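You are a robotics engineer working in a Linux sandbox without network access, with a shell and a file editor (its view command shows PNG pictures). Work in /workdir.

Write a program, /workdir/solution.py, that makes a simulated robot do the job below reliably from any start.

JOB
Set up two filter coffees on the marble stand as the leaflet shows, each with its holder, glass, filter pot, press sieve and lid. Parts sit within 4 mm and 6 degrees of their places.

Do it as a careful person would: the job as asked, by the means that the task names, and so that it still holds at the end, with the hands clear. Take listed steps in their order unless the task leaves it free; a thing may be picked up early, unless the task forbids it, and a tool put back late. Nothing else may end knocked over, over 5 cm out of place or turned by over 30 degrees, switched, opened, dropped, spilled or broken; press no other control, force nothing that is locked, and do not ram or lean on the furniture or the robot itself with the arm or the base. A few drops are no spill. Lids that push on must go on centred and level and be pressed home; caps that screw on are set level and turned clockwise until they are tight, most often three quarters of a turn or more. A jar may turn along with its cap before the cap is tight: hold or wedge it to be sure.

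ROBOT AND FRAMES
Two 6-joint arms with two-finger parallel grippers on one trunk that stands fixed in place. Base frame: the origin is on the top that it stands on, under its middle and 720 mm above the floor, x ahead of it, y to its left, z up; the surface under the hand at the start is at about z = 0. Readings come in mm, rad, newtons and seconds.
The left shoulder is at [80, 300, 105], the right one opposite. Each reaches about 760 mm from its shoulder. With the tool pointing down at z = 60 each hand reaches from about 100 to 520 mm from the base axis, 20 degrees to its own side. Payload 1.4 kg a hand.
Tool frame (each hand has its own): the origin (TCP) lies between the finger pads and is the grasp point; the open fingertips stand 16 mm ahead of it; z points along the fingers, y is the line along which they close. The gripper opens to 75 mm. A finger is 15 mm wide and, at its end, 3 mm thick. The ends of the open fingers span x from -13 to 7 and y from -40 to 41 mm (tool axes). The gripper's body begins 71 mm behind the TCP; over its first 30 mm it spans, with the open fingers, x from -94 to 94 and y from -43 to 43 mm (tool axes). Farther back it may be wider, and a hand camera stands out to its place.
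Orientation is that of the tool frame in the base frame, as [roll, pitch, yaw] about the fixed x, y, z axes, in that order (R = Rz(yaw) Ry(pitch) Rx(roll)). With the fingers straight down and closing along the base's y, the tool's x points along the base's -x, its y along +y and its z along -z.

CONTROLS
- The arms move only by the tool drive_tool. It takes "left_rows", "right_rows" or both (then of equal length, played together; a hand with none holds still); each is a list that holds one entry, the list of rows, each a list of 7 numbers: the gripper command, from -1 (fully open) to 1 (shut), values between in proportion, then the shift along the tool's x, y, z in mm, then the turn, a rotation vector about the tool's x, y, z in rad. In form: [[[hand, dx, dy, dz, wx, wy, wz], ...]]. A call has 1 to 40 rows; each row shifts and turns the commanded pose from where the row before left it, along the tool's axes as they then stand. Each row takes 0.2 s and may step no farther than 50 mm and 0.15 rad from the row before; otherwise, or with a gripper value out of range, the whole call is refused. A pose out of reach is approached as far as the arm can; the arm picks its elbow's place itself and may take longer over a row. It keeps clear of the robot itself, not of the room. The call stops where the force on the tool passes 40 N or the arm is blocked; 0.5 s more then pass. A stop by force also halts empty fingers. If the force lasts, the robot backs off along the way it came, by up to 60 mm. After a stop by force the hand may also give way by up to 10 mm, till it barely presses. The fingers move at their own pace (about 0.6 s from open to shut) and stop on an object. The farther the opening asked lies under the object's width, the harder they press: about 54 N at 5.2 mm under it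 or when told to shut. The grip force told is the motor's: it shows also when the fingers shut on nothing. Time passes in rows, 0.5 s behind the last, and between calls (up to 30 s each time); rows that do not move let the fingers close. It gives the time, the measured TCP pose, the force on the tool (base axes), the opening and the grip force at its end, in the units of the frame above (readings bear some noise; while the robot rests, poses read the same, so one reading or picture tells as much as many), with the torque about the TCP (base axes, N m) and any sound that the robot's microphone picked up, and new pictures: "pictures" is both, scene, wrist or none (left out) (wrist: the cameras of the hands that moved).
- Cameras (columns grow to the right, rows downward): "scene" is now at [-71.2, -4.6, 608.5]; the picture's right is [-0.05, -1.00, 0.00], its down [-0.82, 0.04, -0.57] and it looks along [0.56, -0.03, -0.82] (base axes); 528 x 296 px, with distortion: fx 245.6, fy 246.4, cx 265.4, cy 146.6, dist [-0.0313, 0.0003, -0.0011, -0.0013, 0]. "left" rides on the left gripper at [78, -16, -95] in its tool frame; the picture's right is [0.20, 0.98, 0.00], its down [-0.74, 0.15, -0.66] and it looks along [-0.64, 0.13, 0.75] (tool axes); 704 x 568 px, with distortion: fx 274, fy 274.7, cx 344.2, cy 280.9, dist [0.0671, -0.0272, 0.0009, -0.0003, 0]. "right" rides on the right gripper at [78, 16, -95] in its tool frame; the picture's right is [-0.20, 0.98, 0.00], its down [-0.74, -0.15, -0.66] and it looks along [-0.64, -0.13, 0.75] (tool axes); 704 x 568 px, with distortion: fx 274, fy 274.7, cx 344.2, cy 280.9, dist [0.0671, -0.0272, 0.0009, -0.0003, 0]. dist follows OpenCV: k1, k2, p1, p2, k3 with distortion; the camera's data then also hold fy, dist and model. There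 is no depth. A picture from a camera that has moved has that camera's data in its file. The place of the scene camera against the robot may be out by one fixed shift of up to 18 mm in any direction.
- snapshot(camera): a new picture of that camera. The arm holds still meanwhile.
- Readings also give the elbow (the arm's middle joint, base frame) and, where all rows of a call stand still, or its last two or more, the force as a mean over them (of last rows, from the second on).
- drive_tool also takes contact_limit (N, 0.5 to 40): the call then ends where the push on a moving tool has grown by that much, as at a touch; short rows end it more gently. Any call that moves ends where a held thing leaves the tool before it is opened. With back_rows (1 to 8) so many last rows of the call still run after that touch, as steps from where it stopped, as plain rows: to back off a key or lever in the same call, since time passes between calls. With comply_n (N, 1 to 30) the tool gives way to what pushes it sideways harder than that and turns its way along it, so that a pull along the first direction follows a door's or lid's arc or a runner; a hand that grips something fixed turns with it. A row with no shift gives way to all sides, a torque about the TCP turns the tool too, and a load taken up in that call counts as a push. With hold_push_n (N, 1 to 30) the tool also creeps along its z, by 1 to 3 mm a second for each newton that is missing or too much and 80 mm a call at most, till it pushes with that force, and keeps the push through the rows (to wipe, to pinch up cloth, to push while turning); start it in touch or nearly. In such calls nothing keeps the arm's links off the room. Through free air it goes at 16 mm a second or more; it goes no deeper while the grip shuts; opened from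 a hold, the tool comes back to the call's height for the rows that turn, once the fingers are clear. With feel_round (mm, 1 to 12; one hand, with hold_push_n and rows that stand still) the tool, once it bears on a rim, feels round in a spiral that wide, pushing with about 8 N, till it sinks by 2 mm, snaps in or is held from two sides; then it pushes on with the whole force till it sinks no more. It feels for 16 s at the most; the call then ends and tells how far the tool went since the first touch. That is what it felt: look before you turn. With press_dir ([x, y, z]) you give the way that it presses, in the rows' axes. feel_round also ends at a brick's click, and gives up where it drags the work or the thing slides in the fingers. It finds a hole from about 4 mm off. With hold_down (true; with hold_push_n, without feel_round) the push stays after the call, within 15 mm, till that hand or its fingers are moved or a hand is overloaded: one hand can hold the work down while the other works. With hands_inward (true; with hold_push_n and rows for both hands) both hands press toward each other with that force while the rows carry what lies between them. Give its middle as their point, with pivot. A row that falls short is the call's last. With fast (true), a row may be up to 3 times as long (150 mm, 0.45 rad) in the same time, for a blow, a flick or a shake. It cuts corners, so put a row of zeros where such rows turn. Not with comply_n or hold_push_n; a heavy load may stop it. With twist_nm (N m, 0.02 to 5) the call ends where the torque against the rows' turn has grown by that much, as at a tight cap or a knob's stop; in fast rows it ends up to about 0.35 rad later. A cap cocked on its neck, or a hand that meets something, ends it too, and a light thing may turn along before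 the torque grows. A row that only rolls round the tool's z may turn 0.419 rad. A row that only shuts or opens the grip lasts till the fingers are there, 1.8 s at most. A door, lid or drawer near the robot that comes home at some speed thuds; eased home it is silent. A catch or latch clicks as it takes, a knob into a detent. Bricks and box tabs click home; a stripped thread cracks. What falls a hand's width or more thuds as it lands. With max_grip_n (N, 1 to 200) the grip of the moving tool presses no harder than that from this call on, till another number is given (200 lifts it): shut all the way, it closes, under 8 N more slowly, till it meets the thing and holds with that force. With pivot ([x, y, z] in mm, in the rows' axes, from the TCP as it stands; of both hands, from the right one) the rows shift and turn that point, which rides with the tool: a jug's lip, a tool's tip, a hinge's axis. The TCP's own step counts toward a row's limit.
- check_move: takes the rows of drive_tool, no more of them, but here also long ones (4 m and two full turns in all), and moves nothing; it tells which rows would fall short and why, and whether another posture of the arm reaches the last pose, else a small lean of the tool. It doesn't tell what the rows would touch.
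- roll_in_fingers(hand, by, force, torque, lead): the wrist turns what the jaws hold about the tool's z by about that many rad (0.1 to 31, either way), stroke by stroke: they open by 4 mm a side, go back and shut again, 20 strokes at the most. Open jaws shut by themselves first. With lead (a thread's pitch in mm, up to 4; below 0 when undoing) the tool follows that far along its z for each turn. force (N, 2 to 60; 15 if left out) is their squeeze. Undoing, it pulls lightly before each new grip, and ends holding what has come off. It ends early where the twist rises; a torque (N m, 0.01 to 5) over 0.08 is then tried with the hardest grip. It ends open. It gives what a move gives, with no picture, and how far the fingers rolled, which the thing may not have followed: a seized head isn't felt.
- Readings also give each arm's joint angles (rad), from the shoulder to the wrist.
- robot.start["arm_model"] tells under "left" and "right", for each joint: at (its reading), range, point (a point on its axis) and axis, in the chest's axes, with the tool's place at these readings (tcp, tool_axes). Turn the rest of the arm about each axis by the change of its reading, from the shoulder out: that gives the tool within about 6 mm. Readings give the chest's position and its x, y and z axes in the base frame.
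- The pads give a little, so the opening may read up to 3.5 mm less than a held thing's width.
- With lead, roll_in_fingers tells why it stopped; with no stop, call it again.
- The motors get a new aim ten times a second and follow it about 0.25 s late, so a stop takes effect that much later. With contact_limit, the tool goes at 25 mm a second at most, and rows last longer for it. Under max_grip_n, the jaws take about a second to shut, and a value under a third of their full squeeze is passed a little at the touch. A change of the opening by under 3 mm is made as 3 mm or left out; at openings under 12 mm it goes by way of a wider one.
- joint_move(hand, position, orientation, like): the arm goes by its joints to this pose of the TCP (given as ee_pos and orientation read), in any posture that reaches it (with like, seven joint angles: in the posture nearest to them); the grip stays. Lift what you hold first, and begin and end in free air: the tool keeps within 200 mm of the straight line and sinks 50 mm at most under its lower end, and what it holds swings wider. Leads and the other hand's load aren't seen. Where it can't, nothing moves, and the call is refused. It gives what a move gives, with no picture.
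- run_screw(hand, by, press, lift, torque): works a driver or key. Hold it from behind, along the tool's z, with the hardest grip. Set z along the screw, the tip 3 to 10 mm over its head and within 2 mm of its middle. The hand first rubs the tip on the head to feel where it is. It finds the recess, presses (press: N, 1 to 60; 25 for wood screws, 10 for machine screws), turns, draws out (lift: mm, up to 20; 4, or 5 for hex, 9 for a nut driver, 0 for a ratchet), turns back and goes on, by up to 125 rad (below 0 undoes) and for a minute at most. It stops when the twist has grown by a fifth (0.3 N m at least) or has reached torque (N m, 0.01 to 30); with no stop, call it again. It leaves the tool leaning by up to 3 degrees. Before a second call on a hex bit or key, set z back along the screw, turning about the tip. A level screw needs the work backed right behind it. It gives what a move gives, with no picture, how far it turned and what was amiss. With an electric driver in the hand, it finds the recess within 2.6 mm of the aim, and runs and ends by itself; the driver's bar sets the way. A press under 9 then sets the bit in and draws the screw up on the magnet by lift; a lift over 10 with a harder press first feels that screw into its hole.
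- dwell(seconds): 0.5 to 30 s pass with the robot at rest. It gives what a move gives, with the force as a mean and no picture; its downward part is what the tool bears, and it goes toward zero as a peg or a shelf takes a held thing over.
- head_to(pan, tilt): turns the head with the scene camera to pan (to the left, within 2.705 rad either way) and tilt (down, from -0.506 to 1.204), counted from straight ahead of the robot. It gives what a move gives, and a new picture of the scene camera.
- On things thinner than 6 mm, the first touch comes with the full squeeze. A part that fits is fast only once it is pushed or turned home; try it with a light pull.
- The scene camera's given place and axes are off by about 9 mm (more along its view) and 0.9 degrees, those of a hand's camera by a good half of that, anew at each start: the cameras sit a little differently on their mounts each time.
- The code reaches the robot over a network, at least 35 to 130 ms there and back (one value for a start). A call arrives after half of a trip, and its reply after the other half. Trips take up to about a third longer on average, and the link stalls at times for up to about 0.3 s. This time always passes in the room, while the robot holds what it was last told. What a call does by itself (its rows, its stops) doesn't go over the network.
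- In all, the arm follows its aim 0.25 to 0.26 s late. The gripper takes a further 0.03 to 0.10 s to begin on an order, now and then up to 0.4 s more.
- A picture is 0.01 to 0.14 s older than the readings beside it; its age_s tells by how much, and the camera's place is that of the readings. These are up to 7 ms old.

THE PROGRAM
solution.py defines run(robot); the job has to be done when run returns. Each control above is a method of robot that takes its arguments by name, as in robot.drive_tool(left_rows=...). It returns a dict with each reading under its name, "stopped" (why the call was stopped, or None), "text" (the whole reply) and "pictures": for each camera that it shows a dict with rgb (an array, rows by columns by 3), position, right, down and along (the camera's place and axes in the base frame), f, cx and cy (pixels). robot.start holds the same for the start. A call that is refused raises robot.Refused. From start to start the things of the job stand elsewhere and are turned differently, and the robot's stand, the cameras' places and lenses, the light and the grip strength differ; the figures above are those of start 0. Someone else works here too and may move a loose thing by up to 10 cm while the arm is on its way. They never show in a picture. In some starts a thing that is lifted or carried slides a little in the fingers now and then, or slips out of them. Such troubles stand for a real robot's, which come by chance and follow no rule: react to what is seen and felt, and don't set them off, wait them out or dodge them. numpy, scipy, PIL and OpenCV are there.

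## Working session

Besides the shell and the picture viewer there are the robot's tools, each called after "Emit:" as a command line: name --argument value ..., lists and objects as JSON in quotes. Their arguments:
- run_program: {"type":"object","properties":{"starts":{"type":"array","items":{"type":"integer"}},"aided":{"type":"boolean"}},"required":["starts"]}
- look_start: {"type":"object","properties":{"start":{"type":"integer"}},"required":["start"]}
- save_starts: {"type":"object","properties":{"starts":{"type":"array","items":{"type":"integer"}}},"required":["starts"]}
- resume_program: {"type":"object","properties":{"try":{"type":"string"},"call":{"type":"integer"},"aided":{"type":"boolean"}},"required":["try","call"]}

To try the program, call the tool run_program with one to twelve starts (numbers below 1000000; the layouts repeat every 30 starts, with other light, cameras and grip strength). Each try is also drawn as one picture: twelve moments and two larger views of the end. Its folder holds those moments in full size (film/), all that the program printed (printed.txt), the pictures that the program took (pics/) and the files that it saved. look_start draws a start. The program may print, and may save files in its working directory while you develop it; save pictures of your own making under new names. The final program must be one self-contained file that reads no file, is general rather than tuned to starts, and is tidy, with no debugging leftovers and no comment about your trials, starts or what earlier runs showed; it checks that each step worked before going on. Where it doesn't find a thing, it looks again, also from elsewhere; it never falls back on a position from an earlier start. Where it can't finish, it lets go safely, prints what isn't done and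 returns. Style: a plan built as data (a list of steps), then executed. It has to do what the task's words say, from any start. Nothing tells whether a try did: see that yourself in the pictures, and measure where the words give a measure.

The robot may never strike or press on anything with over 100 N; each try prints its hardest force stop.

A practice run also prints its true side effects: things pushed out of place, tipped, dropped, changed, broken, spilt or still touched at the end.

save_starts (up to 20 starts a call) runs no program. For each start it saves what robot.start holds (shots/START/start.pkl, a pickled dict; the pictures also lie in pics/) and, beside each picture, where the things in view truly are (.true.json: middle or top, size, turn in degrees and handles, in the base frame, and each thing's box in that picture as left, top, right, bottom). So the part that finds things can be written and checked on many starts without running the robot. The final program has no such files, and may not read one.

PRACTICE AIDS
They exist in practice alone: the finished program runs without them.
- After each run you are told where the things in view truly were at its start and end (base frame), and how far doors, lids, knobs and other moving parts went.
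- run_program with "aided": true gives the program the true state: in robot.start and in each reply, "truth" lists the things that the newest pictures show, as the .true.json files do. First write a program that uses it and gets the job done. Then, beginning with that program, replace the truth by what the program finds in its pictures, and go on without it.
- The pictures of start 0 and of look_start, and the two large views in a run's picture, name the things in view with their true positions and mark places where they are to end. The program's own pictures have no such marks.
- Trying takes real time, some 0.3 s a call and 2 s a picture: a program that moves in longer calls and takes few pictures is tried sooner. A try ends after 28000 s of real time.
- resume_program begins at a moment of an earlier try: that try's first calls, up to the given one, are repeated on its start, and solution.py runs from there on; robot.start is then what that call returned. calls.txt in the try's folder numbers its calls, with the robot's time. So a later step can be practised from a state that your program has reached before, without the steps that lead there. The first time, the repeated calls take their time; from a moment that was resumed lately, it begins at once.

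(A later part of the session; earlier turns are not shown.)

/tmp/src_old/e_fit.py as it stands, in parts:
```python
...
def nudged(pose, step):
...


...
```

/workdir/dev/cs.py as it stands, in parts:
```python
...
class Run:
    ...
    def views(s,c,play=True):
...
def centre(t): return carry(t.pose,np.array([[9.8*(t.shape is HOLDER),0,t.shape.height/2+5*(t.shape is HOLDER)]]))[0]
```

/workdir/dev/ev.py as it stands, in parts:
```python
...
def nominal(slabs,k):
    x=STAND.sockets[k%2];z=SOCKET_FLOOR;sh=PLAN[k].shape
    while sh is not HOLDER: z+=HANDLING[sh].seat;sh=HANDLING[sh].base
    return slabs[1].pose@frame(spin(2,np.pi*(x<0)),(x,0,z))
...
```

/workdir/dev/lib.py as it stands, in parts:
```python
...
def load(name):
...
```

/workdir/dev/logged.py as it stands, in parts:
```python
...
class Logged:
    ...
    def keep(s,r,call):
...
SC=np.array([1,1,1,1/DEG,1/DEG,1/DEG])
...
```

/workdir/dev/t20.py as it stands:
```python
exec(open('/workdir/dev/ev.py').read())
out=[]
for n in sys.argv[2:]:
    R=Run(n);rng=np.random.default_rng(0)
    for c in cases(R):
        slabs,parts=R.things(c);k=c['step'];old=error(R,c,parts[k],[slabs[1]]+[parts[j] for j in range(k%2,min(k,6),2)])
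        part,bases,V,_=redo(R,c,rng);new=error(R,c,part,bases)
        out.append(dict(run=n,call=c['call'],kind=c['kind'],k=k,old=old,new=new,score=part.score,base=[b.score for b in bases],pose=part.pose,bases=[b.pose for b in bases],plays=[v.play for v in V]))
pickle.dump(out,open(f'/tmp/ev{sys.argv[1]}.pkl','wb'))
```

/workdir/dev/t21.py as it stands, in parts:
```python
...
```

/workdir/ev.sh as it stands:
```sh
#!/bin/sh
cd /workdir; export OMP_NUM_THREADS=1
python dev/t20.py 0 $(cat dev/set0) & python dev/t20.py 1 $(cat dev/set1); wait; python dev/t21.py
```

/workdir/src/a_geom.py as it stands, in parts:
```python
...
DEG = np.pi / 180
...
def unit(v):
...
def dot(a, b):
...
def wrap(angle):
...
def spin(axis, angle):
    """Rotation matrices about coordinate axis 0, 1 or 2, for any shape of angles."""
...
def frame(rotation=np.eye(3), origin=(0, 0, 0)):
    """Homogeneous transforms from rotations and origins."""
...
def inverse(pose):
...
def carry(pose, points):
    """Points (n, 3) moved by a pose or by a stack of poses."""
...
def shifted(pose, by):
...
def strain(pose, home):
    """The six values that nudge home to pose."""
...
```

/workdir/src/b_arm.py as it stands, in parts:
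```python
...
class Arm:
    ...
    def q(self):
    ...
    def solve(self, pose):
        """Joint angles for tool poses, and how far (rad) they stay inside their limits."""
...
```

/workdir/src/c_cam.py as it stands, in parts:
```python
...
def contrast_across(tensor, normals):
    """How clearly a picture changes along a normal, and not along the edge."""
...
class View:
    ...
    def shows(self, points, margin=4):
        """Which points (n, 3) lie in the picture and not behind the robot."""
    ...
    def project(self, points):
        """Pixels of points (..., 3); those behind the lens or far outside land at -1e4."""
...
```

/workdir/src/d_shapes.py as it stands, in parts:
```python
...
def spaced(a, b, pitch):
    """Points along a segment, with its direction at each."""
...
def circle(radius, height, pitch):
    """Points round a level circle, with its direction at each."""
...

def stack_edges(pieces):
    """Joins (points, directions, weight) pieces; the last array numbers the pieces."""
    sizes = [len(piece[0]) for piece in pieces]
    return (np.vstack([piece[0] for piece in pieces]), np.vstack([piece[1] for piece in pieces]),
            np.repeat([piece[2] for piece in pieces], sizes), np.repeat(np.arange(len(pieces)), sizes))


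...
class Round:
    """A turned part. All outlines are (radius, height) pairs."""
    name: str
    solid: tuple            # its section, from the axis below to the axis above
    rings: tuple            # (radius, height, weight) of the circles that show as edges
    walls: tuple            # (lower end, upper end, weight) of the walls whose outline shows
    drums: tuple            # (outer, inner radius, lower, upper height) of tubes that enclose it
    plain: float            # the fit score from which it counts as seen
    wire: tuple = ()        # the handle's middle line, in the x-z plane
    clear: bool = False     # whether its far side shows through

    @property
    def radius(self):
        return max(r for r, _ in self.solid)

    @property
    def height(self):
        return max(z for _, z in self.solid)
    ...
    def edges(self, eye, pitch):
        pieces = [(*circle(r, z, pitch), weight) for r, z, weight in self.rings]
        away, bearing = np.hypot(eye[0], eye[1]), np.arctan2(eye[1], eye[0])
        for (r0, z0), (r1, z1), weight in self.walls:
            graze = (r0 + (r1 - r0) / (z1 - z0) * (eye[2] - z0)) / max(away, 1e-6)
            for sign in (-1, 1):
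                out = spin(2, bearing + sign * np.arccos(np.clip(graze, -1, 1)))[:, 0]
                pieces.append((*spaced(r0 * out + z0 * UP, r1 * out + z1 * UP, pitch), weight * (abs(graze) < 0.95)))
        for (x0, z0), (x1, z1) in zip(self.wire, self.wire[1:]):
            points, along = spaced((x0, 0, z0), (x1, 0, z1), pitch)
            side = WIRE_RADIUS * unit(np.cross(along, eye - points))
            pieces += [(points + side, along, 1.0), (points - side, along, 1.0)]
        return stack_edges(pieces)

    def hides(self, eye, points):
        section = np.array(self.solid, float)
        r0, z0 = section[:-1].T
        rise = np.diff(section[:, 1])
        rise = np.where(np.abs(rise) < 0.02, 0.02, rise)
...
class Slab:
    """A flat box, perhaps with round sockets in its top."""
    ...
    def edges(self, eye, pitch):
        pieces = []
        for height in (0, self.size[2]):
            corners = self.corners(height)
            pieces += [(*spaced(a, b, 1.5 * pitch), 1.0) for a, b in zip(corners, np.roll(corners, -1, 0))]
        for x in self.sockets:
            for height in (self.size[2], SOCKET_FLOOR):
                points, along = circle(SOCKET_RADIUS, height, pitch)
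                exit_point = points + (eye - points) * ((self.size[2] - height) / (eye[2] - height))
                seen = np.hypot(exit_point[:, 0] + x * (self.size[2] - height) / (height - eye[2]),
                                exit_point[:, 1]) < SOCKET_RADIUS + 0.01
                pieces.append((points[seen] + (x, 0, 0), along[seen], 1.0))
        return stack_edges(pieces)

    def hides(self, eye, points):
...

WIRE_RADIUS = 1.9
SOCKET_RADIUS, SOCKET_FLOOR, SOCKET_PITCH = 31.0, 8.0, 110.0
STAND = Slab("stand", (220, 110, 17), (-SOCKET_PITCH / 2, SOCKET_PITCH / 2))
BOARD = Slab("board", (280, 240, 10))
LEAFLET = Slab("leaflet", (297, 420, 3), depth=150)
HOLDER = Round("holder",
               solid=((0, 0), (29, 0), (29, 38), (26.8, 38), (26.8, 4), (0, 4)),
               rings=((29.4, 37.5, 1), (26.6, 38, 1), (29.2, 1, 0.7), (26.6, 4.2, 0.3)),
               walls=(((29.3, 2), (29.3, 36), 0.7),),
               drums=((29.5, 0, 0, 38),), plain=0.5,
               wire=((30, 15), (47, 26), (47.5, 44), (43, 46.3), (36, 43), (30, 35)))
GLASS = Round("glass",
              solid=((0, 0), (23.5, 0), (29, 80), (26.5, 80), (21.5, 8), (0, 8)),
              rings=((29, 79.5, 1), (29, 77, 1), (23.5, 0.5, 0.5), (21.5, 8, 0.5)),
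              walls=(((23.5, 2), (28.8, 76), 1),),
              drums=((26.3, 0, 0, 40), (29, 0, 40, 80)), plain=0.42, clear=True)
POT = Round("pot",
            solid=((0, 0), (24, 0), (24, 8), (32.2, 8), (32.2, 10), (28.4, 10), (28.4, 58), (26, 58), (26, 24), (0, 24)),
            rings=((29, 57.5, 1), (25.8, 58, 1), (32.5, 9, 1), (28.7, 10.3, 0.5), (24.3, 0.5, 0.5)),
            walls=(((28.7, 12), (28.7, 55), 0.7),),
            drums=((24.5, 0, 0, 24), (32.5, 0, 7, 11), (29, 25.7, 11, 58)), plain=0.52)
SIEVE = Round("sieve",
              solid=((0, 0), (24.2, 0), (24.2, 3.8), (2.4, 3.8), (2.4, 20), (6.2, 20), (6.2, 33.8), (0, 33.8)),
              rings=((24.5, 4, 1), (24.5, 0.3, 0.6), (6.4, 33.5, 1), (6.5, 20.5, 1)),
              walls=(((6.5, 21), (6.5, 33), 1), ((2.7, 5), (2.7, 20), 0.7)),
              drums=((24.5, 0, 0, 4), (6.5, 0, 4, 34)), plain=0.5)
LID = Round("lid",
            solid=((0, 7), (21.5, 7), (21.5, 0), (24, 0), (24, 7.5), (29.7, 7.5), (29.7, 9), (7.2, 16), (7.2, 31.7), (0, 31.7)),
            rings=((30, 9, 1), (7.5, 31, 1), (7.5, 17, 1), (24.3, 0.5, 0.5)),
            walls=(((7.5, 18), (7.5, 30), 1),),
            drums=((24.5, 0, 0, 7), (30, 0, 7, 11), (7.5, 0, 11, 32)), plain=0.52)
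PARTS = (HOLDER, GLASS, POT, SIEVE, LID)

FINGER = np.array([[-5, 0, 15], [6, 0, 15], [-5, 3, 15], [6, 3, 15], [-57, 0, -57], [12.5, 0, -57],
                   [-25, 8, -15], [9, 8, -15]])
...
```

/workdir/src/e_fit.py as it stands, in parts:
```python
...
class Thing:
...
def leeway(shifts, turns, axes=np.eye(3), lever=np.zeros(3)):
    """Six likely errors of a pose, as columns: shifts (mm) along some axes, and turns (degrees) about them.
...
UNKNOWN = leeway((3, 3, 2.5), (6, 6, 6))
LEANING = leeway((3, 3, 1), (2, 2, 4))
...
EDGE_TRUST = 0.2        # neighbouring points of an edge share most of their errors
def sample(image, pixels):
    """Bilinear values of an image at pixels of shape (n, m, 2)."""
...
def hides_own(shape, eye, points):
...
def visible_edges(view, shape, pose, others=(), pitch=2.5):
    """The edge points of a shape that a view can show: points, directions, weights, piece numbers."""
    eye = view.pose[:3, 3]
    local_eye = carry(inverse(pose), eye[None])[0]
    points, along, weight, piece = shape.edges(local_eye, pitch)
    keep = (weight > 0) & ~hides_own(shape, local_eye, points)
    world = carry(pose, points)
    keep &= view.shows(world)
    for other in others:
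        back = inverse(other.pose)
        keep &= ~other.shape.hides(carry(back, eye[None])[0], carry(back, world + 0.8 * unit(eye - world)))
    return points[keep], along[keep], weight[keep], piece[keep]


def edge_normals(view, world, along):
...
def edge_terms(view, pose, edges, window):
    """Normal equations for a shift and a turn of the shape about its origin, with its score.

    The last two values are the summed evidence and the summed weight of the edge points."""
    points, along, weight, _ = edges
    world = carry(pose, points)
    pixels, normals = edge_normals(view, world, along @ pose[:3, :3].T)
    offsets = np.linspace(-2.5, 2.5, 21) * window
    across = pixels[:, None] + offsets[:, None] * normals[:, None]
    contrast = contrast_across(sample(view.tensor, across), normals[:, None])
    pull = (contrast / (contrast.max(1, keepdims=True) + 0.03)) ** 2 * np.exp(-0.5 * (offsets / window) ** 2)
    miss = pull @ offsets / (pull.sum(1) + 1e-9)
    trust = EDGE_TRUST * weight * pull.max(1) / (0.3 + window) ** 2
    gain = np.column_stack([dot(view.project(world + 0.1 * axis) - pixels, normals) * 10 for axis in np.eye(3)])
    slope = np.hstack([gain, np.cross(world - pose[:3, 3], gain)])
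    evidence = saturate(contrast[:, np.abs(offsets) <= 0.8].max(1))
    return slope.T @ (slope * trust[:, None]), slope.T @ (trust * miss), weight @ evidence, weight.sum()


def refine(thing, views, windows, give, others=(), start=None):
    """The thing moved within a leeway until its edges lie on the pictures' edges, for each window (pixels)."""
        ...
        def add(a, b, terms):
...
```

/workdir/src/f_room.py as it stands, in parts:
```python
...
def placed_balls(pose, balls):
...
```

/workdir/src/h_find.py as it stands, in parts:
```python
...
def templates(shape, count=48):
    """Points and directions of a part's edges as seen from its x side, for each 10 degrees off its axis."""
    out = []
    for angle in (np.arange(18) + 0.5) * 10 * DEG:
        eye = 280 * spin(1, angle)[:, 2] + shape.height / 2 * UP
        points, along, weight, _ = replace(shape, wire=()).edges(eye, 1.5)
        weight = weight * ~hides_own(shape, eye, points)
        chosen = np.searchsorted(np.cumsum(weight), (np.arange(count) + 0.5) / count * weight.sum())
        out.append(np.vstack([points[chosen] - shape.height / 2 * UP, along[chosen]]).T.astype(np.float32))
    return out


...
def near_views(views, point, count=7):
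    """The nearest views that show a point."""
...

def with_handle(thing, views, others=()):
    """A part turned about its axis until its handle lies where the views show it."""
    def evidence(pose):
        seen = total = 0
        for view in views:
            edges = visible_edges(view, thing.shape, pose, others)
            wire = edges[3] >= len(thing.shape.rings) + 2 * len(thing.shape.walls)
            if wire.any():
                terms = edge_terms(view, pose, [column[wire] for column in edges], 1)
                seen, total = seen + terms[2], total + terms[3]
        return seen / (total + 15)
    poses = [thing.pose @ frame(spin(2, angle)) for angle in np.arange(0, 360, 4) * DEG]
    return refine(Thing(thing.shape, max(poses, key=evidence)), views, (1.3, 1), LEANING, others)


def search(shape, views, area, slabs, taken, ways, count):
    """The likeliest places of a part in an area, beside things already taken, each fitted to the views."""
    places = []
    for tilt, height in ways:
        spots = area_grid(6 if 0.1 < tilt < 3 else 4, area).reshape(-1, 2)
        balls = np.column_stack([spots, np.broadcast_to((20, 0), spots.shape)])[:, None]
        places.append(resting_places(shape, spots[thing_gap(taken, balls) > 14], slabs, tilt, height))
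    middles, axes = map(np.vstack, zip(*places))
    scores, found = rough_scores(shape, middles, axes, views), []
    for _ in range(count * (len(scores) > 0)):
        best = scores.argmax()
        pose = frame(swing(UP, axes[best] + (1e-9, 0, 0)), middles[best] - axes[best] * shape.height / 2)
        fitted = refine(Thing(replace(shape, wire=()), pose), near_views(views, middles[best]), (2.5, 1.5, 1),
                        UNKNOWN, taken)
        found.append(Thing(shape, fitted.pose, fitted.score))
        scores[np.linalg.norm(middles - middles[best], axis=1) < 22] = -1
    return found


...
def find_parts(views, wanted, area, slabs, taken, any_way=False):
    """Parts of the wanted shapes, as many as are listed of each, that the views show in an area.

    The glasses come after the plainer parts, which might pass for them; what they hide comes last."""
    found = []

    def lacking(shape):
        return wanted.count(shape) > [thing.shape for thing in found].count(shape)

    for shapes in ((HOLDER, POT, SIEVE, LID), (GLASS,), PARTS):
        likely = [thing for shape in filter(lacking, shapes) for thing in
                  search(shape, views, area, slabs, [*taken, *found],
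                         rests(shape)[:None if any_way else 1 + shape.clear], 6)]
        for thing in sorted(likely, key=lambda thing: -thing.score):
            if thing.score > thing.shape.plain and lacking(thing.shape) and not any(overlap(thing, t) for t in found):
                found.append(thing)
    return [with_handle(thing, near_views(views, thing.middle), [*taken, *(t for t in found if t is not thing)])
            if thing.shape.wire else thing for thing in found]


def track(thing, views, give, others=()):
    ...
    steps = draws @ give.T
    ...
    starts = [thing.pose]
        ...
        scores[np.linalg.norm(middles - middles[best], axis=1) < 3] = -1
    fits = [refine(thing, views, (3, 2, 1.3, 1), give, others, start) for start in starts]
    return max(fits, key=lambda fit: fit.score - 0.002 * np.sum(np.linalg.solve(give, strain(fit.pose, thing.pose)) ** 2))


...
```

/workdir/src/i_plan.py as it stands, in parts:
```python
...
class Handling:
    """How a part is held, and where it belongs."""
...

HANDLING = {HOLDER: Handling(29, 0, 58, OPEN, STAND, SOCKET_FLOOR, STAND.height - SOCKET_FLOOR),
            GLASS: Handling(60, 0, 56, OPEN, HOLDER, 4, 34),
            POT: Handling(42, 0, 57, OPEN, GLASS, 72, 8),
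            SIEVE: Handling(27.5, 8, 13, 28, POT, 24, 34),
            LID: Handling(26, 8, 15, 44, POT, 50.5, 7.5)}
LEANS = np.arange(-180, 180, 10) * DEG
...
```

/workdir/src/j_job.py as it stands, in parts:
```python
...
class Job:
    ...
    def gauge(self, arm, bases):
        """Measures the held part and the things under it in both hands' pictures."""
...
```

View /workdir/v/a.png

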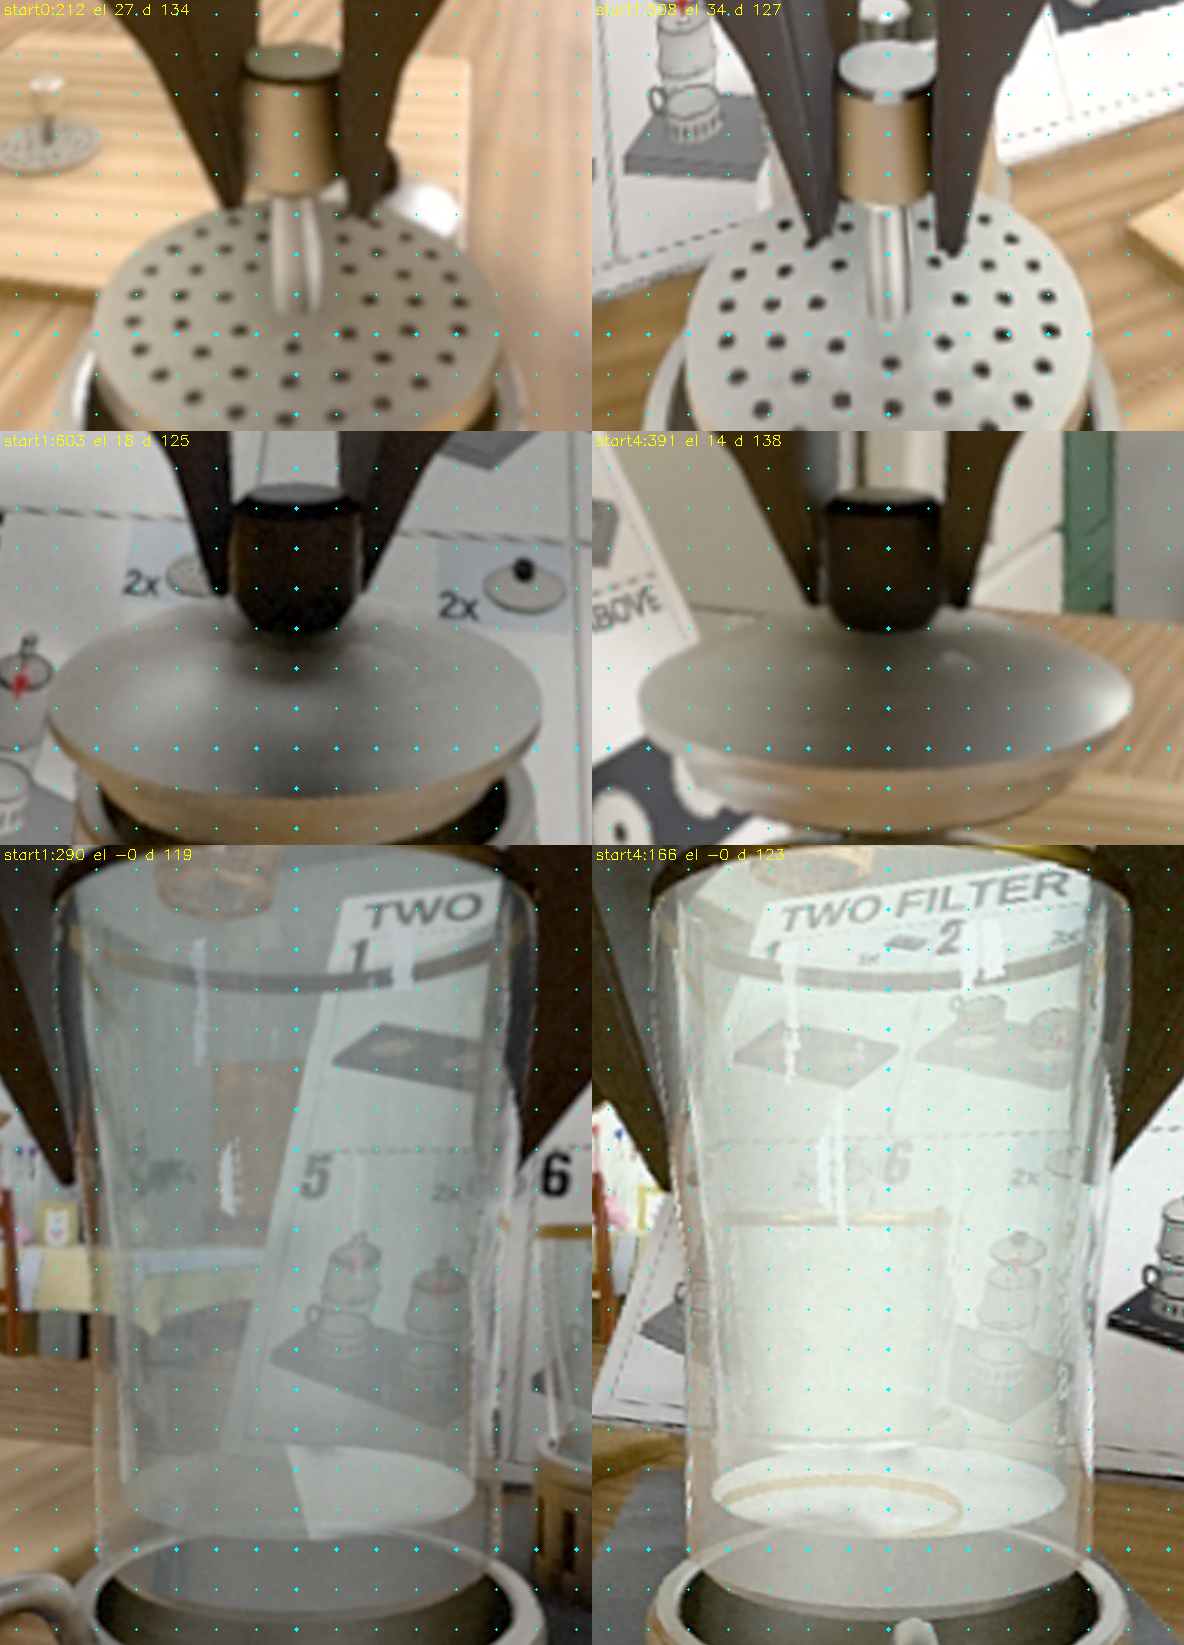

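```bash
cd /workdir && cp -r src /tmp/src_012 && python - <<'EOF'
import re
p='src/d_shapes.py';s=open(p).read()
s=s.replace('''def stack_edges(pieces):
    """Joins (points, directions, weight) pieces; the last array numbers the pieces."""
    sizes = [len(piece[0]) for piece in pieces]
    return (np.vstack([piece[0] for piece in pieces]), np.vstack([piece[1] for piece in pieces]),
            np.repeat([piece[2] for piece in pieces], sizes), np.repeat(np.arange(len(pieces)), sizes))
''','''def flanks(points, along, eye, radius, weight):
    """The outlines of a round wire, given its middle line; a wire without thickness is one edge."""
    side = radius * unit(np.cross(along, eye - points))
    return [(points + sign * side, along, weight) for sign in (1, -1)[:1 + bool(radius)]]


def stack_edges(pieces):
    """Joins (points, directions, weight) pieces."""
    return (np.vstack([piece[0] for piece in pieces]), np.vstack([piece[1] for piece in pieces]),
            np.repeat([piece[2] for piece in pieces], [len(piece[0]) for piece in pieces]))
''')
s=s.replace('''    rings: tuple            # (radius, height, weight) of the circles that show as edges''','''    rings: tuple            # (radius, height, rounding, weight) of the circles that show as edges''')
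s=s.replace('''    wire: tuple = ()        # the handle's middle line, in the x-z plane
''','''    wire: tuple = ()        # the handle's middle line, in the x-z plane; slots in the wall go with it
''')
s=s.replace('''        pieces = [(*circle(r, z, pitch), weight) for r, z, weight in self.rings]
''','''        pieces = [piece for r, z, rounding, weight in self.rings
                  for piece in flanks(*circle(r, z, pitch), eye, rounding, weight)]
''')
s=s.replace('''        for (x0, z0), (x1, z1) in zip(self.wire, self.wire[1:]):
            points, along = spaced((x0, 0, z0), (x1, 0, z1), pitch)
            side = WIRE_RADIUS * unit(np.cross(along, eye - points))
            pieces += [(points + side, along, 1.0), (points - side, along, 1.0)]
        return stack_edges(pieces)
''','''        for (x0, z0), (x1, z1) in zip(self.wire, self.wire[1:]):
            pieces += flanks(*spaced((x0, 0, z0), (x1, 0, z1), pitch), eye, WIRE_RADIUS, 1.0)
        if self.wire:
            radius, width, low, high = SLOT
            corners = [(radius, side * width / 2, z) for side, z in ((-1, low), (1, low), (1, high), (-1, high))]
            slots = frame(spin(2, SLOT_ANGLES[np.cos(SLOT_ANGLES - bearing) * away > radius + 0.3 * away]))
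            for a, b in zip(corners, np.roll(corners, -1, 0)):
                pieces.append((*(carry(slots, v).reshape(-1, 3) for v in spaced(a, b, 1.2 * pitch)), 0.7))
        return stack_edges(pieces)
''')
s=s.replace('''WIRE_RADIUS = 1.9
''','''WIRE_RADIUS = 1.9
SLOT, SLOT_ANGLES = (29.3, 3.6, 16, 28), np.arange(0, 360, 20) * DEG
''')
a=s.index('HOLDER = Round(');b=s.index('PARTS = (')
s=s[:a]+'''HOLDER = Round("holder",
               solid=((0, 0), (27.5, 0), (28.7, 4), (28.7, 37), (27, 37), (27, 4), (0, 4)),
               rings=((28, 36.3, 1.6, 1), (29.3, 34, 0, 0.4), (29.1, 4, 0, 0.7), (28.3, 0.4, 0, 0.7)),
               walls=(((29.3, 5), (29.3, 34), 0.7),),
               drums=((29.5, 0, 0, 38),), plain=0.5,
               wire=((30, 16), (47, 26), (47.5, 44), (43, 46.3), (36, 43), (30, 35)))
GLASS = Round("glass",
              solid=((0, 0), (24, 0), (24.5, 38), (29, 80), (26.5, 80), (21.5, 8), (0, 8)),
              rings=((29, 79.5, 0, 1), (29, 77, 0, 1), (24, 0.5, 0, 0.5), (21.5, 8, 0, 0.7)),
              walls=(((24.4, 2), (24.6, 36), 1), ((25, 42), (28.8, 66), 1), ((29, 68), (29, 76), 1)),
              drums=((25.5, 0, 0, 40), (29, 0, 40, 80)), plain=0.42, clear=True)
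POT = Round("pot",
            solid=((0, 0), (24, 0), (24, 8), (32, 8), (32, 9.5), (28.2, 9.5), (28.2, 57.3), (26.2, 57.3), (26.2, 22), (0, 22)),
            rings=((27.3, 56.6, 1.4, 1), (28.7, 49, 0, 0.6), (32.5, 10, 0, 1), (32.5, 8, 0, 0.6), (28.7, 10.3, 0, 0.5),
                   (24.3, 0.5, 0, 0.5)),
            walls=(((28.7, 12), (28.7, 55), 0.7),),
            drums=((24.5, 0, 0, 24), (32.5, 0, 7, 11), (29, 25.7, 11, 58)), plain=0.52)
SIEVE = Round("sieve",
              solid=((0, 0), (24.2, 0), (24.2, 3.6), (2.4, 3.6), (2.4, 20), (6.1, 20), (6.1, 32.5), (5, 33.6), (0, 33.6)),
              rings=((24.5, 4, 0, 1), (24.5, 0.3, 0, 0.6), (5.5, 34, 0, 1), (6.5, 32.7, 0, 1), (6.4, 20.5, 0, 1)),
              walls=(((6.5, 21), (6.5, 32), 1), ((2.7, 5), (2.7, 20), 0.7)),
              drums=((24.5, 0, 0, 4), (6.5, 0, 4, 34)), plain=0.5)
LID = Round("lid",
            solid=((0, 7), (21.5, 7), (21.5, 0), (23.7, 0), (23.7, 7.5), (29.5, 7.5), (29.5, 8.5), (7, 15.5), (7, 30.5),
                   (5.5, 31.6), (0, 31.6)),
            rings=((30, 9, 0, 1), (30, 7.2, 0, 0.5), (6, 32, 0, 1), (7.3, 18, 0, 1), (24.3, 0.5, 0, 0.6)),
            walls=(((7.5, 19), (7.5, 30), 1),),
            drums=((24.5, 0, 0, 7), (30, 0, 7, 11), (7.5, 0, 11, 32)), plain=0.52)
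'''+s[b:]
open(p,'w').write(s)
p='src/e_fit.py';s=open(p).read()
s=s.replace('''points, directions, weights, piece numbers."""''','''points, directions, weights."""''')
s=s.replace("points, along, weight, piece = shape.edges(local_eye, pitch)","points, along, weight = shape.edges(local_eye, pitch)")
s=s.replace("return points[keep], along[keep], weight[keep], piece[keep]","return points[keep], along[keep], weight[keep]")
s=s.replace("points, along, weight, _ = edges","points, along, weight = edges")
open(p,'w').write(s)
p='src/h_find.py';s=open(p).read()
s=s.replace("points, along, weight, _ = replace(shape, wire=()).edges(eye, 1.5)","points, along, weight = replace(shape, wire=()).edges(eye, 1.5)")
a=s.index('def with_handle');b=s.index('def search(')
s=s[:a]+'''def bare(thing):
    """A part without its handle and slots."""
    return Thing(replace(thing.shape, wire=()), thing.pose)


def with_handle(thing, views, others, span):
    """The pose of a part turned about its axis, by so many degrees at most, till handle and slots fit the views."""
    def evidence(pose):
        seen = [(view, visible_edges(view, thing.shape, pose, others, 3.5)) for view in views]
        terms = [edge_terms(view, pose, edges, 1)[2:] for view, edges in seen if len(edges[0])]
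        return sum(found - 0.5 * total for found, total in terms)

    pose = thing.pose
    for angles in (np.arange(-10, 10, 2), np.arange(-span, span + 1, 20)):
        pose = max(pose @ frame(spin(2, angles * DEG)), key=evidence)
    return pose


'''+s[b:]
s=s.replace('''        fitted = refine(Thing(replace(shape, wire=()), pose), near_views(views, middles[best]), (2.5, 1.5, 1),
                        UNKNOWN, taken)''','''        fitted = refine(bare(Thing(shape, pose)), near_views(views, middles[best]), (2.5, 1.5, 1), UNKNOWN, taken)''')
s=s.replace('''    return [with_handle(thing, near_views(views, thing.middle), [*taken, *(t for t in found if t is not thing)])
            if thing.shape.wire else thing for thing in found]
''','''    for thing in found:
        if thing.shape.wire:
            near, others = near_views(views, thing.middle), [*taken, *(t for t in found if t is not thing)]
            thing.pose = with_handle(thing, near, others, 180)
            thing.pose = refine(thing, near, (1.3, 1), LEANING, others).pose
    return found
''')
s=s.replace('''    fits = [refine(thing, views, (3, 2, 1.3, 1), give, others, start) for start in starts]
''','''    fits = [refine(bare(thing), views, (3, 2, 1.3, 1), give, others, start) for start in starts]
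    if thing.shape.wire:
        fits = [refine(thing, views, (1.5, 1), give, others, with_handle(Thing(thing.shape, fit.pose), views, others, 0))
                for fit in fits]
''')
open(p,'w').write(s)
EOF
cat > dev/t25.py <<'EOF'
exec(open('/workdir/dev/ev.py').read())
# groups of views and things, in the true frame: for fitting the shapes
def true_thing(o,like,G):
    sh=like.shape;pose=G@like.pose
    if sh is STAND or sh is BOARD:
        yaw=np.arctan2(*pose[1::-1,0]);yaw+=wrap(4*(o['yaw']*DEG-yaw))/4
        return Thing(sh,frame(spin(2,yaw),[*o['centre'][:2],0])),leeway((.3,.3,.05),(.02,.02,.3))
    if o['tilt']>0: 
        t=Thing(sh,pose);return Thing(sh,shifted(pose,o['centre']-centre(t))),leeway((.35,.35,.35),(2,2,3),lever=-pose[:3,2]*sh.height/2)
    t=Thing(sh,frame(spin(2,o['yaw']*DEG)));t.pose=shifted(t.pose,o['centre']-centre(t))
    return t,leeway((.3,.3,.3),(.25,.25,.3))
def groups(name):
    R=Run(name);sl=R.things(R.C[0])[0];G=gauge(R.L[:14],sl);out=[]
    for c in R.C:
        if c['kind'] not in('gauge','placed','sight'): continue
        T=R.L[c['call']].get('truth') or [];slabs,parts=R.things(c);things=[];gives=[];others=[]
        for like in (slabs[1],*parts.values()):
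            m=carry(G,centre(like)[None])[0];os_=[o for o in T if NAMES.get(o['name']) is like.shape and np.linalg.norm(o['centre']-m)<9]
            if os_ and (np.linalg.norm((like.middle-parts[c['step']].middle)[:2])<(130 if like.shape is not STAND else 160)):
                t,g=true_thing(os_[0],like,G);things.append(t);gives.append(g)
            else: others.append(Thing(like.shape,G@like.pose))
        if things: out.append((c,things,gives,others))
    return R,G,out
EOF
cat > dev/t26.py <<'EOF'
exec(open('/workdir/dev/t25.py').read())
import multiprocessing as mp
# parameters: (shape, field, index path)
PAR=[]
for sh in PARTS:
    for i,r in enumerate(sh.rings): PAR+=[(sh,'rings',(i,j)) for j in range(2+(r[2]>0))]
    for i in range(len(sh.walls)): PAR+=[(sh,'walls',(i,j,0)) for j in (0,1)]
    for i in range(len(sh.wire)): PAR+=[(sh,'wire',(i,j)) for j in (0,1)]
PAR+=[(HOLDER,'SLOT',(j,)) for j in range(4)]+[(HOLDER,'WIRE_RADIUS',())]+[(STAND,'size',(j,)) for j in range(3)]+[(STAND,'SOCKET_RADIUS',()),(STAND,'SOCKET_FLOOR',()),(STAND,'sockets',(0,)),(STAND,'sockets',(1,))]
def get(p):
    v=globals()[p[1]] if p[1].isupper() else getattr(p[0],p[1])
    for i in p[2]: v=v[i]
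    return v
def put(p,x):
    def rep(v,path): return x if not path else tuple(rep(u,path[1:]) if i==path[0] else u for i,u in enumerate(v))
    if p[1].isupper(): globals()[p[1]]=rep(globals()[p[1]],p[2])
    else: object.__setattr__(p[0],p[1],rep(getattr(p[0],p[1]),p[2]))
for p in PAR: put(p,get(p)+0.00137)
X0=np.array([get(p) for p in PAR]);P=len(PAR)
def terms(view,th,others,window,shape_terms):
    eye=view.pose[:3,3];le=carry(inverse(th.pose),eye[None])[0];sh=th.shape
    pts,al,w=sh.edges(le,2.5);keep=(w>0)&~hides_own(sh,le,pts);W=carry(th.pose,pts);keep&=view.shows(W)
    for o in others: b=inverse(o.pose);keep&=~o.shape.hides(carry(b,eye[None])[0],carry(b,W+0.8*unit(eye-W)))
    if keep.sum()<9: return None
    W=W[keep];px,n=edge_normals(view,W,al[keep]@th.pose[:3,:3].T);off=np.linspace(-2.5,2.5,21)*window
    con=contrast_across(sample(view.tensor,px[:,None]+off[:,None]*n[:,None]),n[:,None])
    pull=(con/(con.max(1,keepdims=True)+0.03))**2*np.exp(-0.5*(off/window)**2);miss=pull@off/(pull.sum(1)+1e-9)
    trust=EDGE_TRUST*w[keep]*pull.max(1)/(0.3+window)**2
    gain=np.column_stack([dot(view.project(W+0.1*a)-px,n)*10 for a in np.eye(3)])
    S=np.zeros((len(W),P))
    if shape_terms:
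        for k,p in enumerate(PAR):
            if p[0] is sh:
                x=get(p);put(p,x+1e-4);q=sh.edges(le,2.5)[0];put(p,x)
                if q.shape==pts.shape: S[:,k]=dot(((q-pts)[keep]*1e4)@th.pose[:3,:3].T,gain)
    return np.hstack([gain,np.cross(W-th.pose[:3,3],gain)]),-np.hstack([gain,np.cross(W-eye,gain)]),S,miss*1.5,trust
def work(names,conn):
    data=[]
    for n in names:
        R,G,gs=groups(n)
        for c,things,gives,others in gs[::1]:
            V=R.views(c)
            for v in V:
                v.robot;v.tensor;del v.tones
                hull,balls=v.robot;v.pose=G@v.pose;v.home=v.pose
                v.robot=([np.column_stack([h[:,:3]@G[:3,:3].T,h[:,3]-(h[:,:3]@G[:3,:3].T)@G[:3,3]]) for h in hull],placed_balls(G,balls))
            data.append((V,things,[t.pose for t in things],gives,others))
    while (msg:=conn.recv()) is not None:
        X,windows=msg
        for p,x in zip(PAR,X): put(p,x)
        A,B=np.zeros((P,P)),np.zeros(P);cams=[]
        for V,things,homes,gives,others in data:
            n=6*(len(V)+len(things));g=block_diag(*[leeway((1.5,)*3,(.4,)*3)]*len(V),*gives);tie=np.linalg.inv(g@g.T)
            for it,window in enumerate(windows):
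                last=it==len(windows)-1;N=np.zeros((n+P,n+P));b=np.zeros(n+P)
                for i,v in enumerate(V):
                    for k,t in enumerate(things):
                        r=terms(v,t,[u for u in things if u is not t]+[o for o in others if np.linalg.norm(o.middle-t.middle)<200],window,last)
                        if r is None: continue
                        J=np.zeros((len(r[3]),n+P));J[:,6*i:6*i+6]=r[1];J[:,6*(len(V)+k):][:,:6]=r[0];J[:,n:]=r[2];N+=J.T@(J*r[4][:,None]);b+=J.T@(r[4]*r[3])
                N[:n,:n]+=tie;b[:n]-=tie@np.concatenate([strain(v.pose,v.home) for v in V]+[strain(t.pose,h) for t,h in zip(things,homes)])
                Ni=np.linalg.inv(N[:n,:n]);st=(Ni@b[:n]).reshape(-1,6)
                for o,s in zip([*V,*things],st): o.pose=nudged(o.pose,s)
            A+=N[n:,n:]-N[n:,:n]@Ni@N[:n,n:];B+=b[n:]-N[n:,:n]@Ni@b[:n];cams+=[strain(v.pose,v.home) for v in V]
        conn.send((A,B,cams))
conns=[]
for i in (0,1):
    a,b=mp.Pipe();mp.Process(target=work,args=(open(f'dev/set{i}').read().split(),b)).start();conns.append(a)
X=X0.copy()
for windows in [(4,3,2,1.5),(1.5,1.2),(1.2,1),(1,1),(1,1),(1,1),(1,1)]:
    for c in conns: c.send((X,windows))
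    r=[c.recv() for c in conns];A=r[0][0]+r[1][0]+np.eye(P)*6;B=r[0][1]+r[1][1]-(X-X0)*6;d=np.linalg.solve(A,B);X+=d
    cams=np.array(r[0][2]+r[1][2])*SC;print(f'step {np.abs(d).max():.2f} cams',cams.mean(0),cams.std(0),flush=True)
for c in conns: c.send(None)
for p,x in zip(PAR,X): put(p,round(float(x),1))
for sh in PARTS: print(sh.name,sh.rings,sh.walls,sh.wire)
print(SLOT,WIRE_RADIUS,STAND,SOCKET_RADIUS,SOCKET_FLOOR)
EOF
time OMP_NUM_THREADS=1 python dev/t26.py; free -g | head -2
```

```text
step 1.61 cams [ 0.44  0.24 -1.04 -0.02 -0.02  0.02] [0.56 0.72 0.78 0.15 0.16 0.11]
step 0.83 cams [ 0.4   0.23 -0.91 -0.01  0.    0.02] [0.53 0.65 0.57 0.17 0.16 0.11]
step 0.43 cams [ 0.4   0.24 -0.9  -0.01  0.    0.01] [0.53 0.65 0.56 0.18 0.16 0.11]
step 0.31 cams [ 0.4   0.24 -0.94 -0.01  0.    0.01] [0.54 0.65 0.56 0.18 0.16 0.11]
step 0.29 cams [ 0.4   0.24 -0.97 -0.01  0.    0.01] [0.55 0.65 0.57 0.19 0.16 0.11]
step 0.21 cams [ 0.4   0.24 -0.98 -0.    0.    0.01] [0.56 0.65 0.56 0.19 0.16 0.11]
step 0.74 cams [ 0.39  0.24 -0.98 -0.    0.    0.01] [0.56 0.66 0.56 0.19 0.16 0.11]
holder ((28.4, 33.9, 1.7, 1), (30.1, 33.0, 0, 0.4), (30.0, 4.1, 0, 0.7), (29.3, 0.3, 0, 0.7)) (((29.2, 5), (30.0, 34), 0.7),) ((30.3, 15.3), (47.9, 23.1), (48.8, 44.3), (42.7, 46.8), (36.7, 43.9), (30.2, 34.8))
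glass ((29.1, 79.5, 0, 1), (29.0, 77.0, 0, 1), (23.7, 0.3, 0, 0.5), (21.8, 8.0, 0, 0.7)) (((24.7, 2), (25.5, 36), 1), ((26.0, 42), (29.1, 66), 1), ((29.1, 68), (29.0, 76), 1)) ()
pot ((26.6, 57.4, 0.8, 1), (28.7, 50.6, 0, 0.6), (32.7, 10.4, 0, 1), (32.7, 8.3, 0, 0.6), (28.9, 12.3, 0, 0.5), (24.1, 0.8, 0, 0.5)) (((28.7, 12), (29.1, 55), 0.7),) ()
sieve ((24.8, 3.7, 0, 1), (24.2, 0.2, 0, 0.6), (6.1, 34.1, 0, 1), (7.2, 33.1, 0, 1), (6.8, 20.7, 0, 1)) (((6.7, 21), (7.0, 32), 1), ((2.8, 5), (2.6, 20), 0.7)) ()
lid ((30.1, 9.2, 0, 1), (30.1, 9.1, 0, 0.5), (5.8, 32.1, 0, 1), (6.8, 17.2, 0, 1), (24.2, 0.7, 0, 0.6)) (((7.4, 19), (7.6, 30), 1),) ()
(29.9, 3.8, 14.5, 26.8) 1.7 Slab(name='stand', size=(220.4, 110.0, 16.4), sockets=(-56.0, 56.4), depth=0.0) 30.8 8.0
               total        used        free      shared  buff/cache   available
Mem:               3           0           3           0           0           3
real	2m11.610s
user	4m12.735s
sys	0m3.264s
```

```bash
cd /workdir && python - <<'EOF'
exec(open('/workdir/dev/cs.py').read())
for n in ('012_start1','012_start4','012_start0','012_start9'):
    R=Run(n);S=set()
    for d in R.L:
        T=d.get('truth') or [];st=[o for o in T if o['name']=='marble stand']
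        for o in T:
            if st and o['name']=='glass holder' and o['foot_top_z'][0]==8:
                ax=np.array(o['centre'])-9.8*spin(2,o['yaw']*DEG)[:,0];S.add(tuple(np.round(spin(2,-st[0]['yaw']*DEG)@(ax-st[0]['centre']),0)[:2])+(o['yaw']-st[0]['yaw'],))
    print(n,[tuple(map(float,s)) for s in S])
EOF
ls start0 start0/pics shots | head -40
```

```text
012_start1 [(54.0, 1.0, 2.0), (-57.0, 1.0, 181.0), (-57.0, 0.0, 182.0), (-57.0, 1.0, 182.0), (56.0, 0.0, 2.0), (-56.0, 2.0, 182.0), (56.0, 0.0, 1.0), (-57.0, 0.0, 181.0), (55.0, -0.0, 2.0), (55.0, 1.0, 2.0)]
012_start4 [(54.0, -1.0, -2.0), (-56.0, -0.0, 181.0), (57.0, -0.0, -3.0), (55.0, -0.0, -2.0), (-56.0, 0.0, 180.0), (56.0, -1.0, -2.0), (57.0, -0.0, -2.0), (57.0, 1.0, -3.0), (-55.0, -1.0, 181.0), (56.0, 0.0, -2.0)]
012_start0 [(-55.0, -1.0, -180.0), (56.0, -1.0, -357.0), (-55.0, -0.0, -181.0), (-55.0, -1.0, -181.0), (55.0, -1.0, -356.0), (56.0, -0.0, 2.0), (56.0, -1.0, -356.0), (-55.0, -0.0, -180.0), (55.0, -0.0, 2.0)]
012_start9 [(29.0, 320.0, -56.0), (-55.0, -1.0, -180.0), (-56.0, 0.0, -179.0), (-56.0, -1.0, -180.0), (-54.0, -1.0, -179.0), (-57.0, -0.0, -179.0)]
shots:
0
1
10
11
12
13
14
15
16
17
18
19
2
20
21
22
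23
24
25
26
27
28
29
3
4
5
6
7
8
9

start0:
pics

start0/pics:
000_left.json
000_left.png
000_right.json
000_right.png
```

```bash
cd /workdir && python - <<'EOF'
p='src/d_shapes.py';s=open(p).read()
a=s.index('WIRE_RADIUS = ');b=s.index('PARTS = (')
s=s[:a]+'''WIRE_RADIUS = 1.8
SLOT, SLOT_ANGLES = (29.8, 3.8, 14.5, 26.8), np.arange(0, 360, 20) * DEG    # radius, width, lower and upper end
SOCKET_RADIUS, SOCKET_FLOOR = 30.8, 8.0
STAND = Slab("stand", (220, 110, 16.5), (-56, 56))
BOARD = Slab("board", (280, 240, 10))
LEAFLET = Slab("leaflet", (297, 420, 3), depth=150)
HOLDER = Round("holder",
               solid=((0, 0), (28.5, 0), (29.1, 4), (29.1, 34.8), (27.2, 34.8), (27.2, 4), (0, 4)),
               rings=((28.3, 34.2, 1.6, 1), (29.9, 4.1, 0, 0.7), (29.2, 0.3, 0, 0.7)),
               walls=(((29.4, 5), (29.8, 33), 0.7),),
               drums=((29.8, 0, 0, 36),), plain=0.5,
               wire=((30.3, 15.3), (47.9, 23.1), (48.8, 44), (42.7, 46.6), (36.7, 43.9), (30.2, 34.8)))
GLASS = Round("glass",
              solid=((0, 0), (24, 0), (25.3, 38), (29, 68), (29, 80), (26.5, 80), (21.8, 8), (0, 8)),
              rings=((29.1, 79.5, 0, 1), (29, 77, 0, 1), (23.7, 0.3, 0, 0.5), (21.8, 8, 0, 0.7)),
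              walls=(((24.7, 2), (25.4, 36), 1), ((26, 42), (29, 66), 1), ((29, 68), (29, 76), 1)),
              drums=((25.5, 0, 0, 40), (29, 0, 40, 80)), plain=0.42, clear=True)
POT = Round("pot",
            solid=((0, 0), (23.7, 0), (23.7, 8.3), (32.2, 8.3), (32.2, 9.8), (28.3, 11.5), (28.3, 57.3), (26.2, 57.3),
                   (26.2, 22), (0, 22)),
            rings=((25.8, 57.7, 0, 1), (28.8, 57.3, 0, 0.7), (28.8, 50.6, 0, 0.6), (32.6, 10.3, 0, 1), (32.6, 8.3, 0, 0.6),
                   (28.8, 12.3, 0, 0.5), (24.1, 0.6, 0, 0.5)),
            walls=(((28.7, 13), (29, 55), 0.7),),
            drums=((24.5, 0, 0, 22), (32.5, 0, 7, 11), (29, 25.7, 11, 58)), plain=0.52)
SIEVE = Round("sieve",
              solid=((0, 0), (23.9, 0), (24.3, 3.4), (2.4, 3.4), (2.4, 20.5), (6.3, 20.5), (6.3, 32.5), (5.4, 33.6), (0, 33.6)),
              rings=((24.7, 3.7, 0, 1), (24.2, 0.2, 0, 0.6), (6, 34, 0, 1), (7, 33, 0, 1), (6.7, 20.7, 0, 1)),
              walls=(((6.7, 21), (6.9, 32), 1), ((2.7, 5), (2.7, 20), 0.7)),
              drums=((24.5, 0, 0, 4), (6.5, 0, 4, 34)), plain=0.5)
LID = Round("lid",
            solid=((0, 7), (21.5, 7), (21.5, 0), (23.7, 0), (23.7, 7.5), (29.5, 7.5), (29.5, 8.7), (6.3, 15.5), (7, 30.5),
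                   (5.3, 31.6), (0, 31.6)),
            rings=((30.1, 9.2, 0, 1), (5.8, 32, 0, 1), (6.8, 17.2, 0, 1), (24.2, 0.7, 0, 0.6)),
            walls=(((7.4, 19), (7.6, 30), 1),),
            drums=((24.5, 0, 0, 7), (30, 0, 7, 11), (7.5, 0, 11, 32)), plain=0.52)
'''+s[b:]
open(p,'w').write(s)
p='src/i_plan.py';s=open(p).read()
s=s.replace("HOLDER, 4, 34)","HOLDER, 4, 32)").replace("POT, 24, 34)","POT, 22, 36)").replace("POT, 50.5, 7.5)","POT, 51, 7)").replace("Handling(29, 0, 58,","Handling(28, 0, 58,")
open(p,'w').write(s)
EOF
time OMP_NUM_THREADS=1 python dev/t26.py | tail -7; time ./ev.sh
```

```text
step 0.07 cams [ 0.4   0.25 -0.89 -0.    0.    0.01] [0.56 0.64 0.55 0.19 0.16 0.12]
holder ((28.4, 32.9, 1.7, 1), (30.1, 3.6, 0, 0.7), (29.5, -0.6, 0, 0.7)) (((29.2, 5), (30.0, 33), 0.7),) ((30.6, 14.5), (47.8, 21.7), (48.9, 43.7), (42.6, 45.7), (36.8, 43.9), (31.0, 34.3))
glass ((29.1, 79.6, 0, 1), (29.0, 77.0, 0, 1), (23.6, 0.3, 0, 0.5), (21.8, 8.0, 0, 0.7)) (((24.8, 2), (25.6, 36), 1), ((26.1, 42), (29.1, 66), 1), ((29.1, 68), (29.0, 76), 1)) ()
pot ((25.6, 57.8, 0, 1), (28.3, 57.1, 0, 0.7), (29.4, 50.9, 0, 0.6), (32.6, 10.5, 0, 1), (32.3, 7.8, 0, 0.6), (28.9, 12.5, 0, 0.5), (24.0, 0.8, 0, 0.5)) (((28.7, 13), (29.1, 55), 0.7),) ()
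sieve ((24.9, 3.8, 0, 1), (23.7, -0.0, 0, 0.6), (6.5, 33.9, 0, 1), (7.2, 33.3, 0, 1), (6.8, 20.8, 0, 1)) (((6.7, 21), (7.1, 32), 1), ((2.8, 5), (2.6, 20), 0.7)) ()
lid ((30.1, 9.4, 0, 1), (5.8, 32.3, 0, 1), (6.3, 16.9, 0, 1), (24.2, 0.8, 0, 0.6)) (((7.3, 19), (7.6, 30), 1),) ()
(29.9, 3.8, 13.4, 25.7) 1.8 Slab(name='stand', size=(220.4, 110.1, 16.4), sockets=(-56.0, 56.4), depth=0.0) 30.8 8.1
holdergauge   30 old 1.71 max 3.9 | new 0.73 max 1.6 (start4:30) z,tilt,yaw mean [-0.4 -0.  -0.2] sd [0.5 0.5 0.4] score 0.69/0.73 base 0.78
holderplaced   7 old 1.27 max 2.7 | new 1.69 max 4.0 (start1:220) z,tilt,yaw mean [-0.7  0.2 -0.4] sd [0.2 0.1 0.5] score 0.70/0.78 base 0.81
real	2m2.213s
user	3m54.599s
sys	0m2.641s

real	0m49.768s
user	1m32.161s
sys	0m0.718s
```

```bash
cd /workdir && sed -i 's|^def centre(t).*|def centre(t): return carry(t.pose,np.array([[9.8*(t.shape is HOLDER),0,dict(holder=24,glass=40,pot=29,sieve=17,lid=16,stand=8.5,board=5,leaflet=0)[t.shape.name]]]))[0]|' dev/cs.py && time OMP_NUM_THREADS=1 python dev/t26.py | tail -7; python dev/t21.py;  python - <<'EOF'
import pickle
O=sum([pickle.load(open(f'/tmp/ev{i}.pkl','rb')) for i in (0,1)],[])
print(len(O),[ (o['k'],o['old'] is None,o['new'] is None) for o in O][:60:3])
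EOF
```

```text
step 0.05 cams [ 0.41  0.25 -1.01 -0.01  0.    0.01] [0.57 0.65 0.58 0.19 0.17 0.12]
holder ((28.3, 34.4, 1.8, 1), (30.1, 4.9, 0, 0.7), (29.3, 0.7, 0, 0.7)) (((29.2, 5), (29.9, 33), 0.7),) ((30.2, 15.6), (47.7, 23.0), (49.0, 44.7), (42.8, 47.0), (36.4, 45.0), (30.8, 34.5))
glass ((29.1, 79.4, 0, 1), (29.0, 76.9, 0, 1), (23.5, 0.1, 0, 0.5), (21.8, 7.8, 0, 0.7)) (((24.8, 2), (25.6, 36), 1), ((26.1, 42), (29.1, 66), 1), ((29.1, 68), (29.0, 76), 1)) ()
pot ((25.6, 58.0, 0, 1), (28.3, 57.3, 0, 0.7), (29.4, 51.1, 0, 0.6), (32.7, 10.7, 0, 1), (32.3, 8.0, 0, 0.6), (28.9, 12.7, 0, 0.5), (23.9, 0.9, 0, 0.5)) (((28.7, 13), (29.2, 55), 0.7),) ()
sieve ((24.8, 3.9, 0, 1), (23.7, 0.1, 0, 0.6), (6.3, 34.2, 0, 1), (7.2, 33.4, 0, 1), (6.8, 20.9, 0, 1)) (((6.7, 21), (7.1, 32), 1), ((2.8, 5), (2.7, 20), 0.7)) ()
lid ((30.1, 9.5, 0, 1), (5.8, 32.4, 0, 1), (6.3, 16.9, 0, 1), (24.2, 0.9, 0, 0.6)) (((7.3, 19), (7.6, 30), 1),) ()
(29.8, 3.8, 14.8, 27.1) 1.7 Slab(name='stand', size=(220.4, 110.1, 16.3), sockets=(-56.0, 56.4), depth=0.0) 30.8 8.0
holdergauge   30 old 1.71 max 3.9 | new 0.73 max 1.6 (start4:30) z,tilt,yaw mean [-0.4 -0.  -0.2] sd [0.5 0.5 0.4] score 0.69/0.73 base 0.78
holderplaced   7 old 1.27 max 2.7 | new 1.69 max 4.0 (start1:220) z,tilt,yaw mean [-0.7  0.2 -0.4] sd [0.2 0.1 0.5] score 0.70/0.78 base 0.81
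116 [(0, False, False), (1, False, False), (1, False, False), (1, False, False), (1, False, False), (1, False, False), (2, False, True), (3, False, True), (3, False, True), (3, False, True), (4, False, True), (5, False, True), (6, False, True), (7, False, True), (7, False, True), (7, False, True), (8, False, True), (9, False, True), (0, False, False), (0, False, False)]
real	2m11.862s
user	4m7.525s
sys	0m3.058s
```

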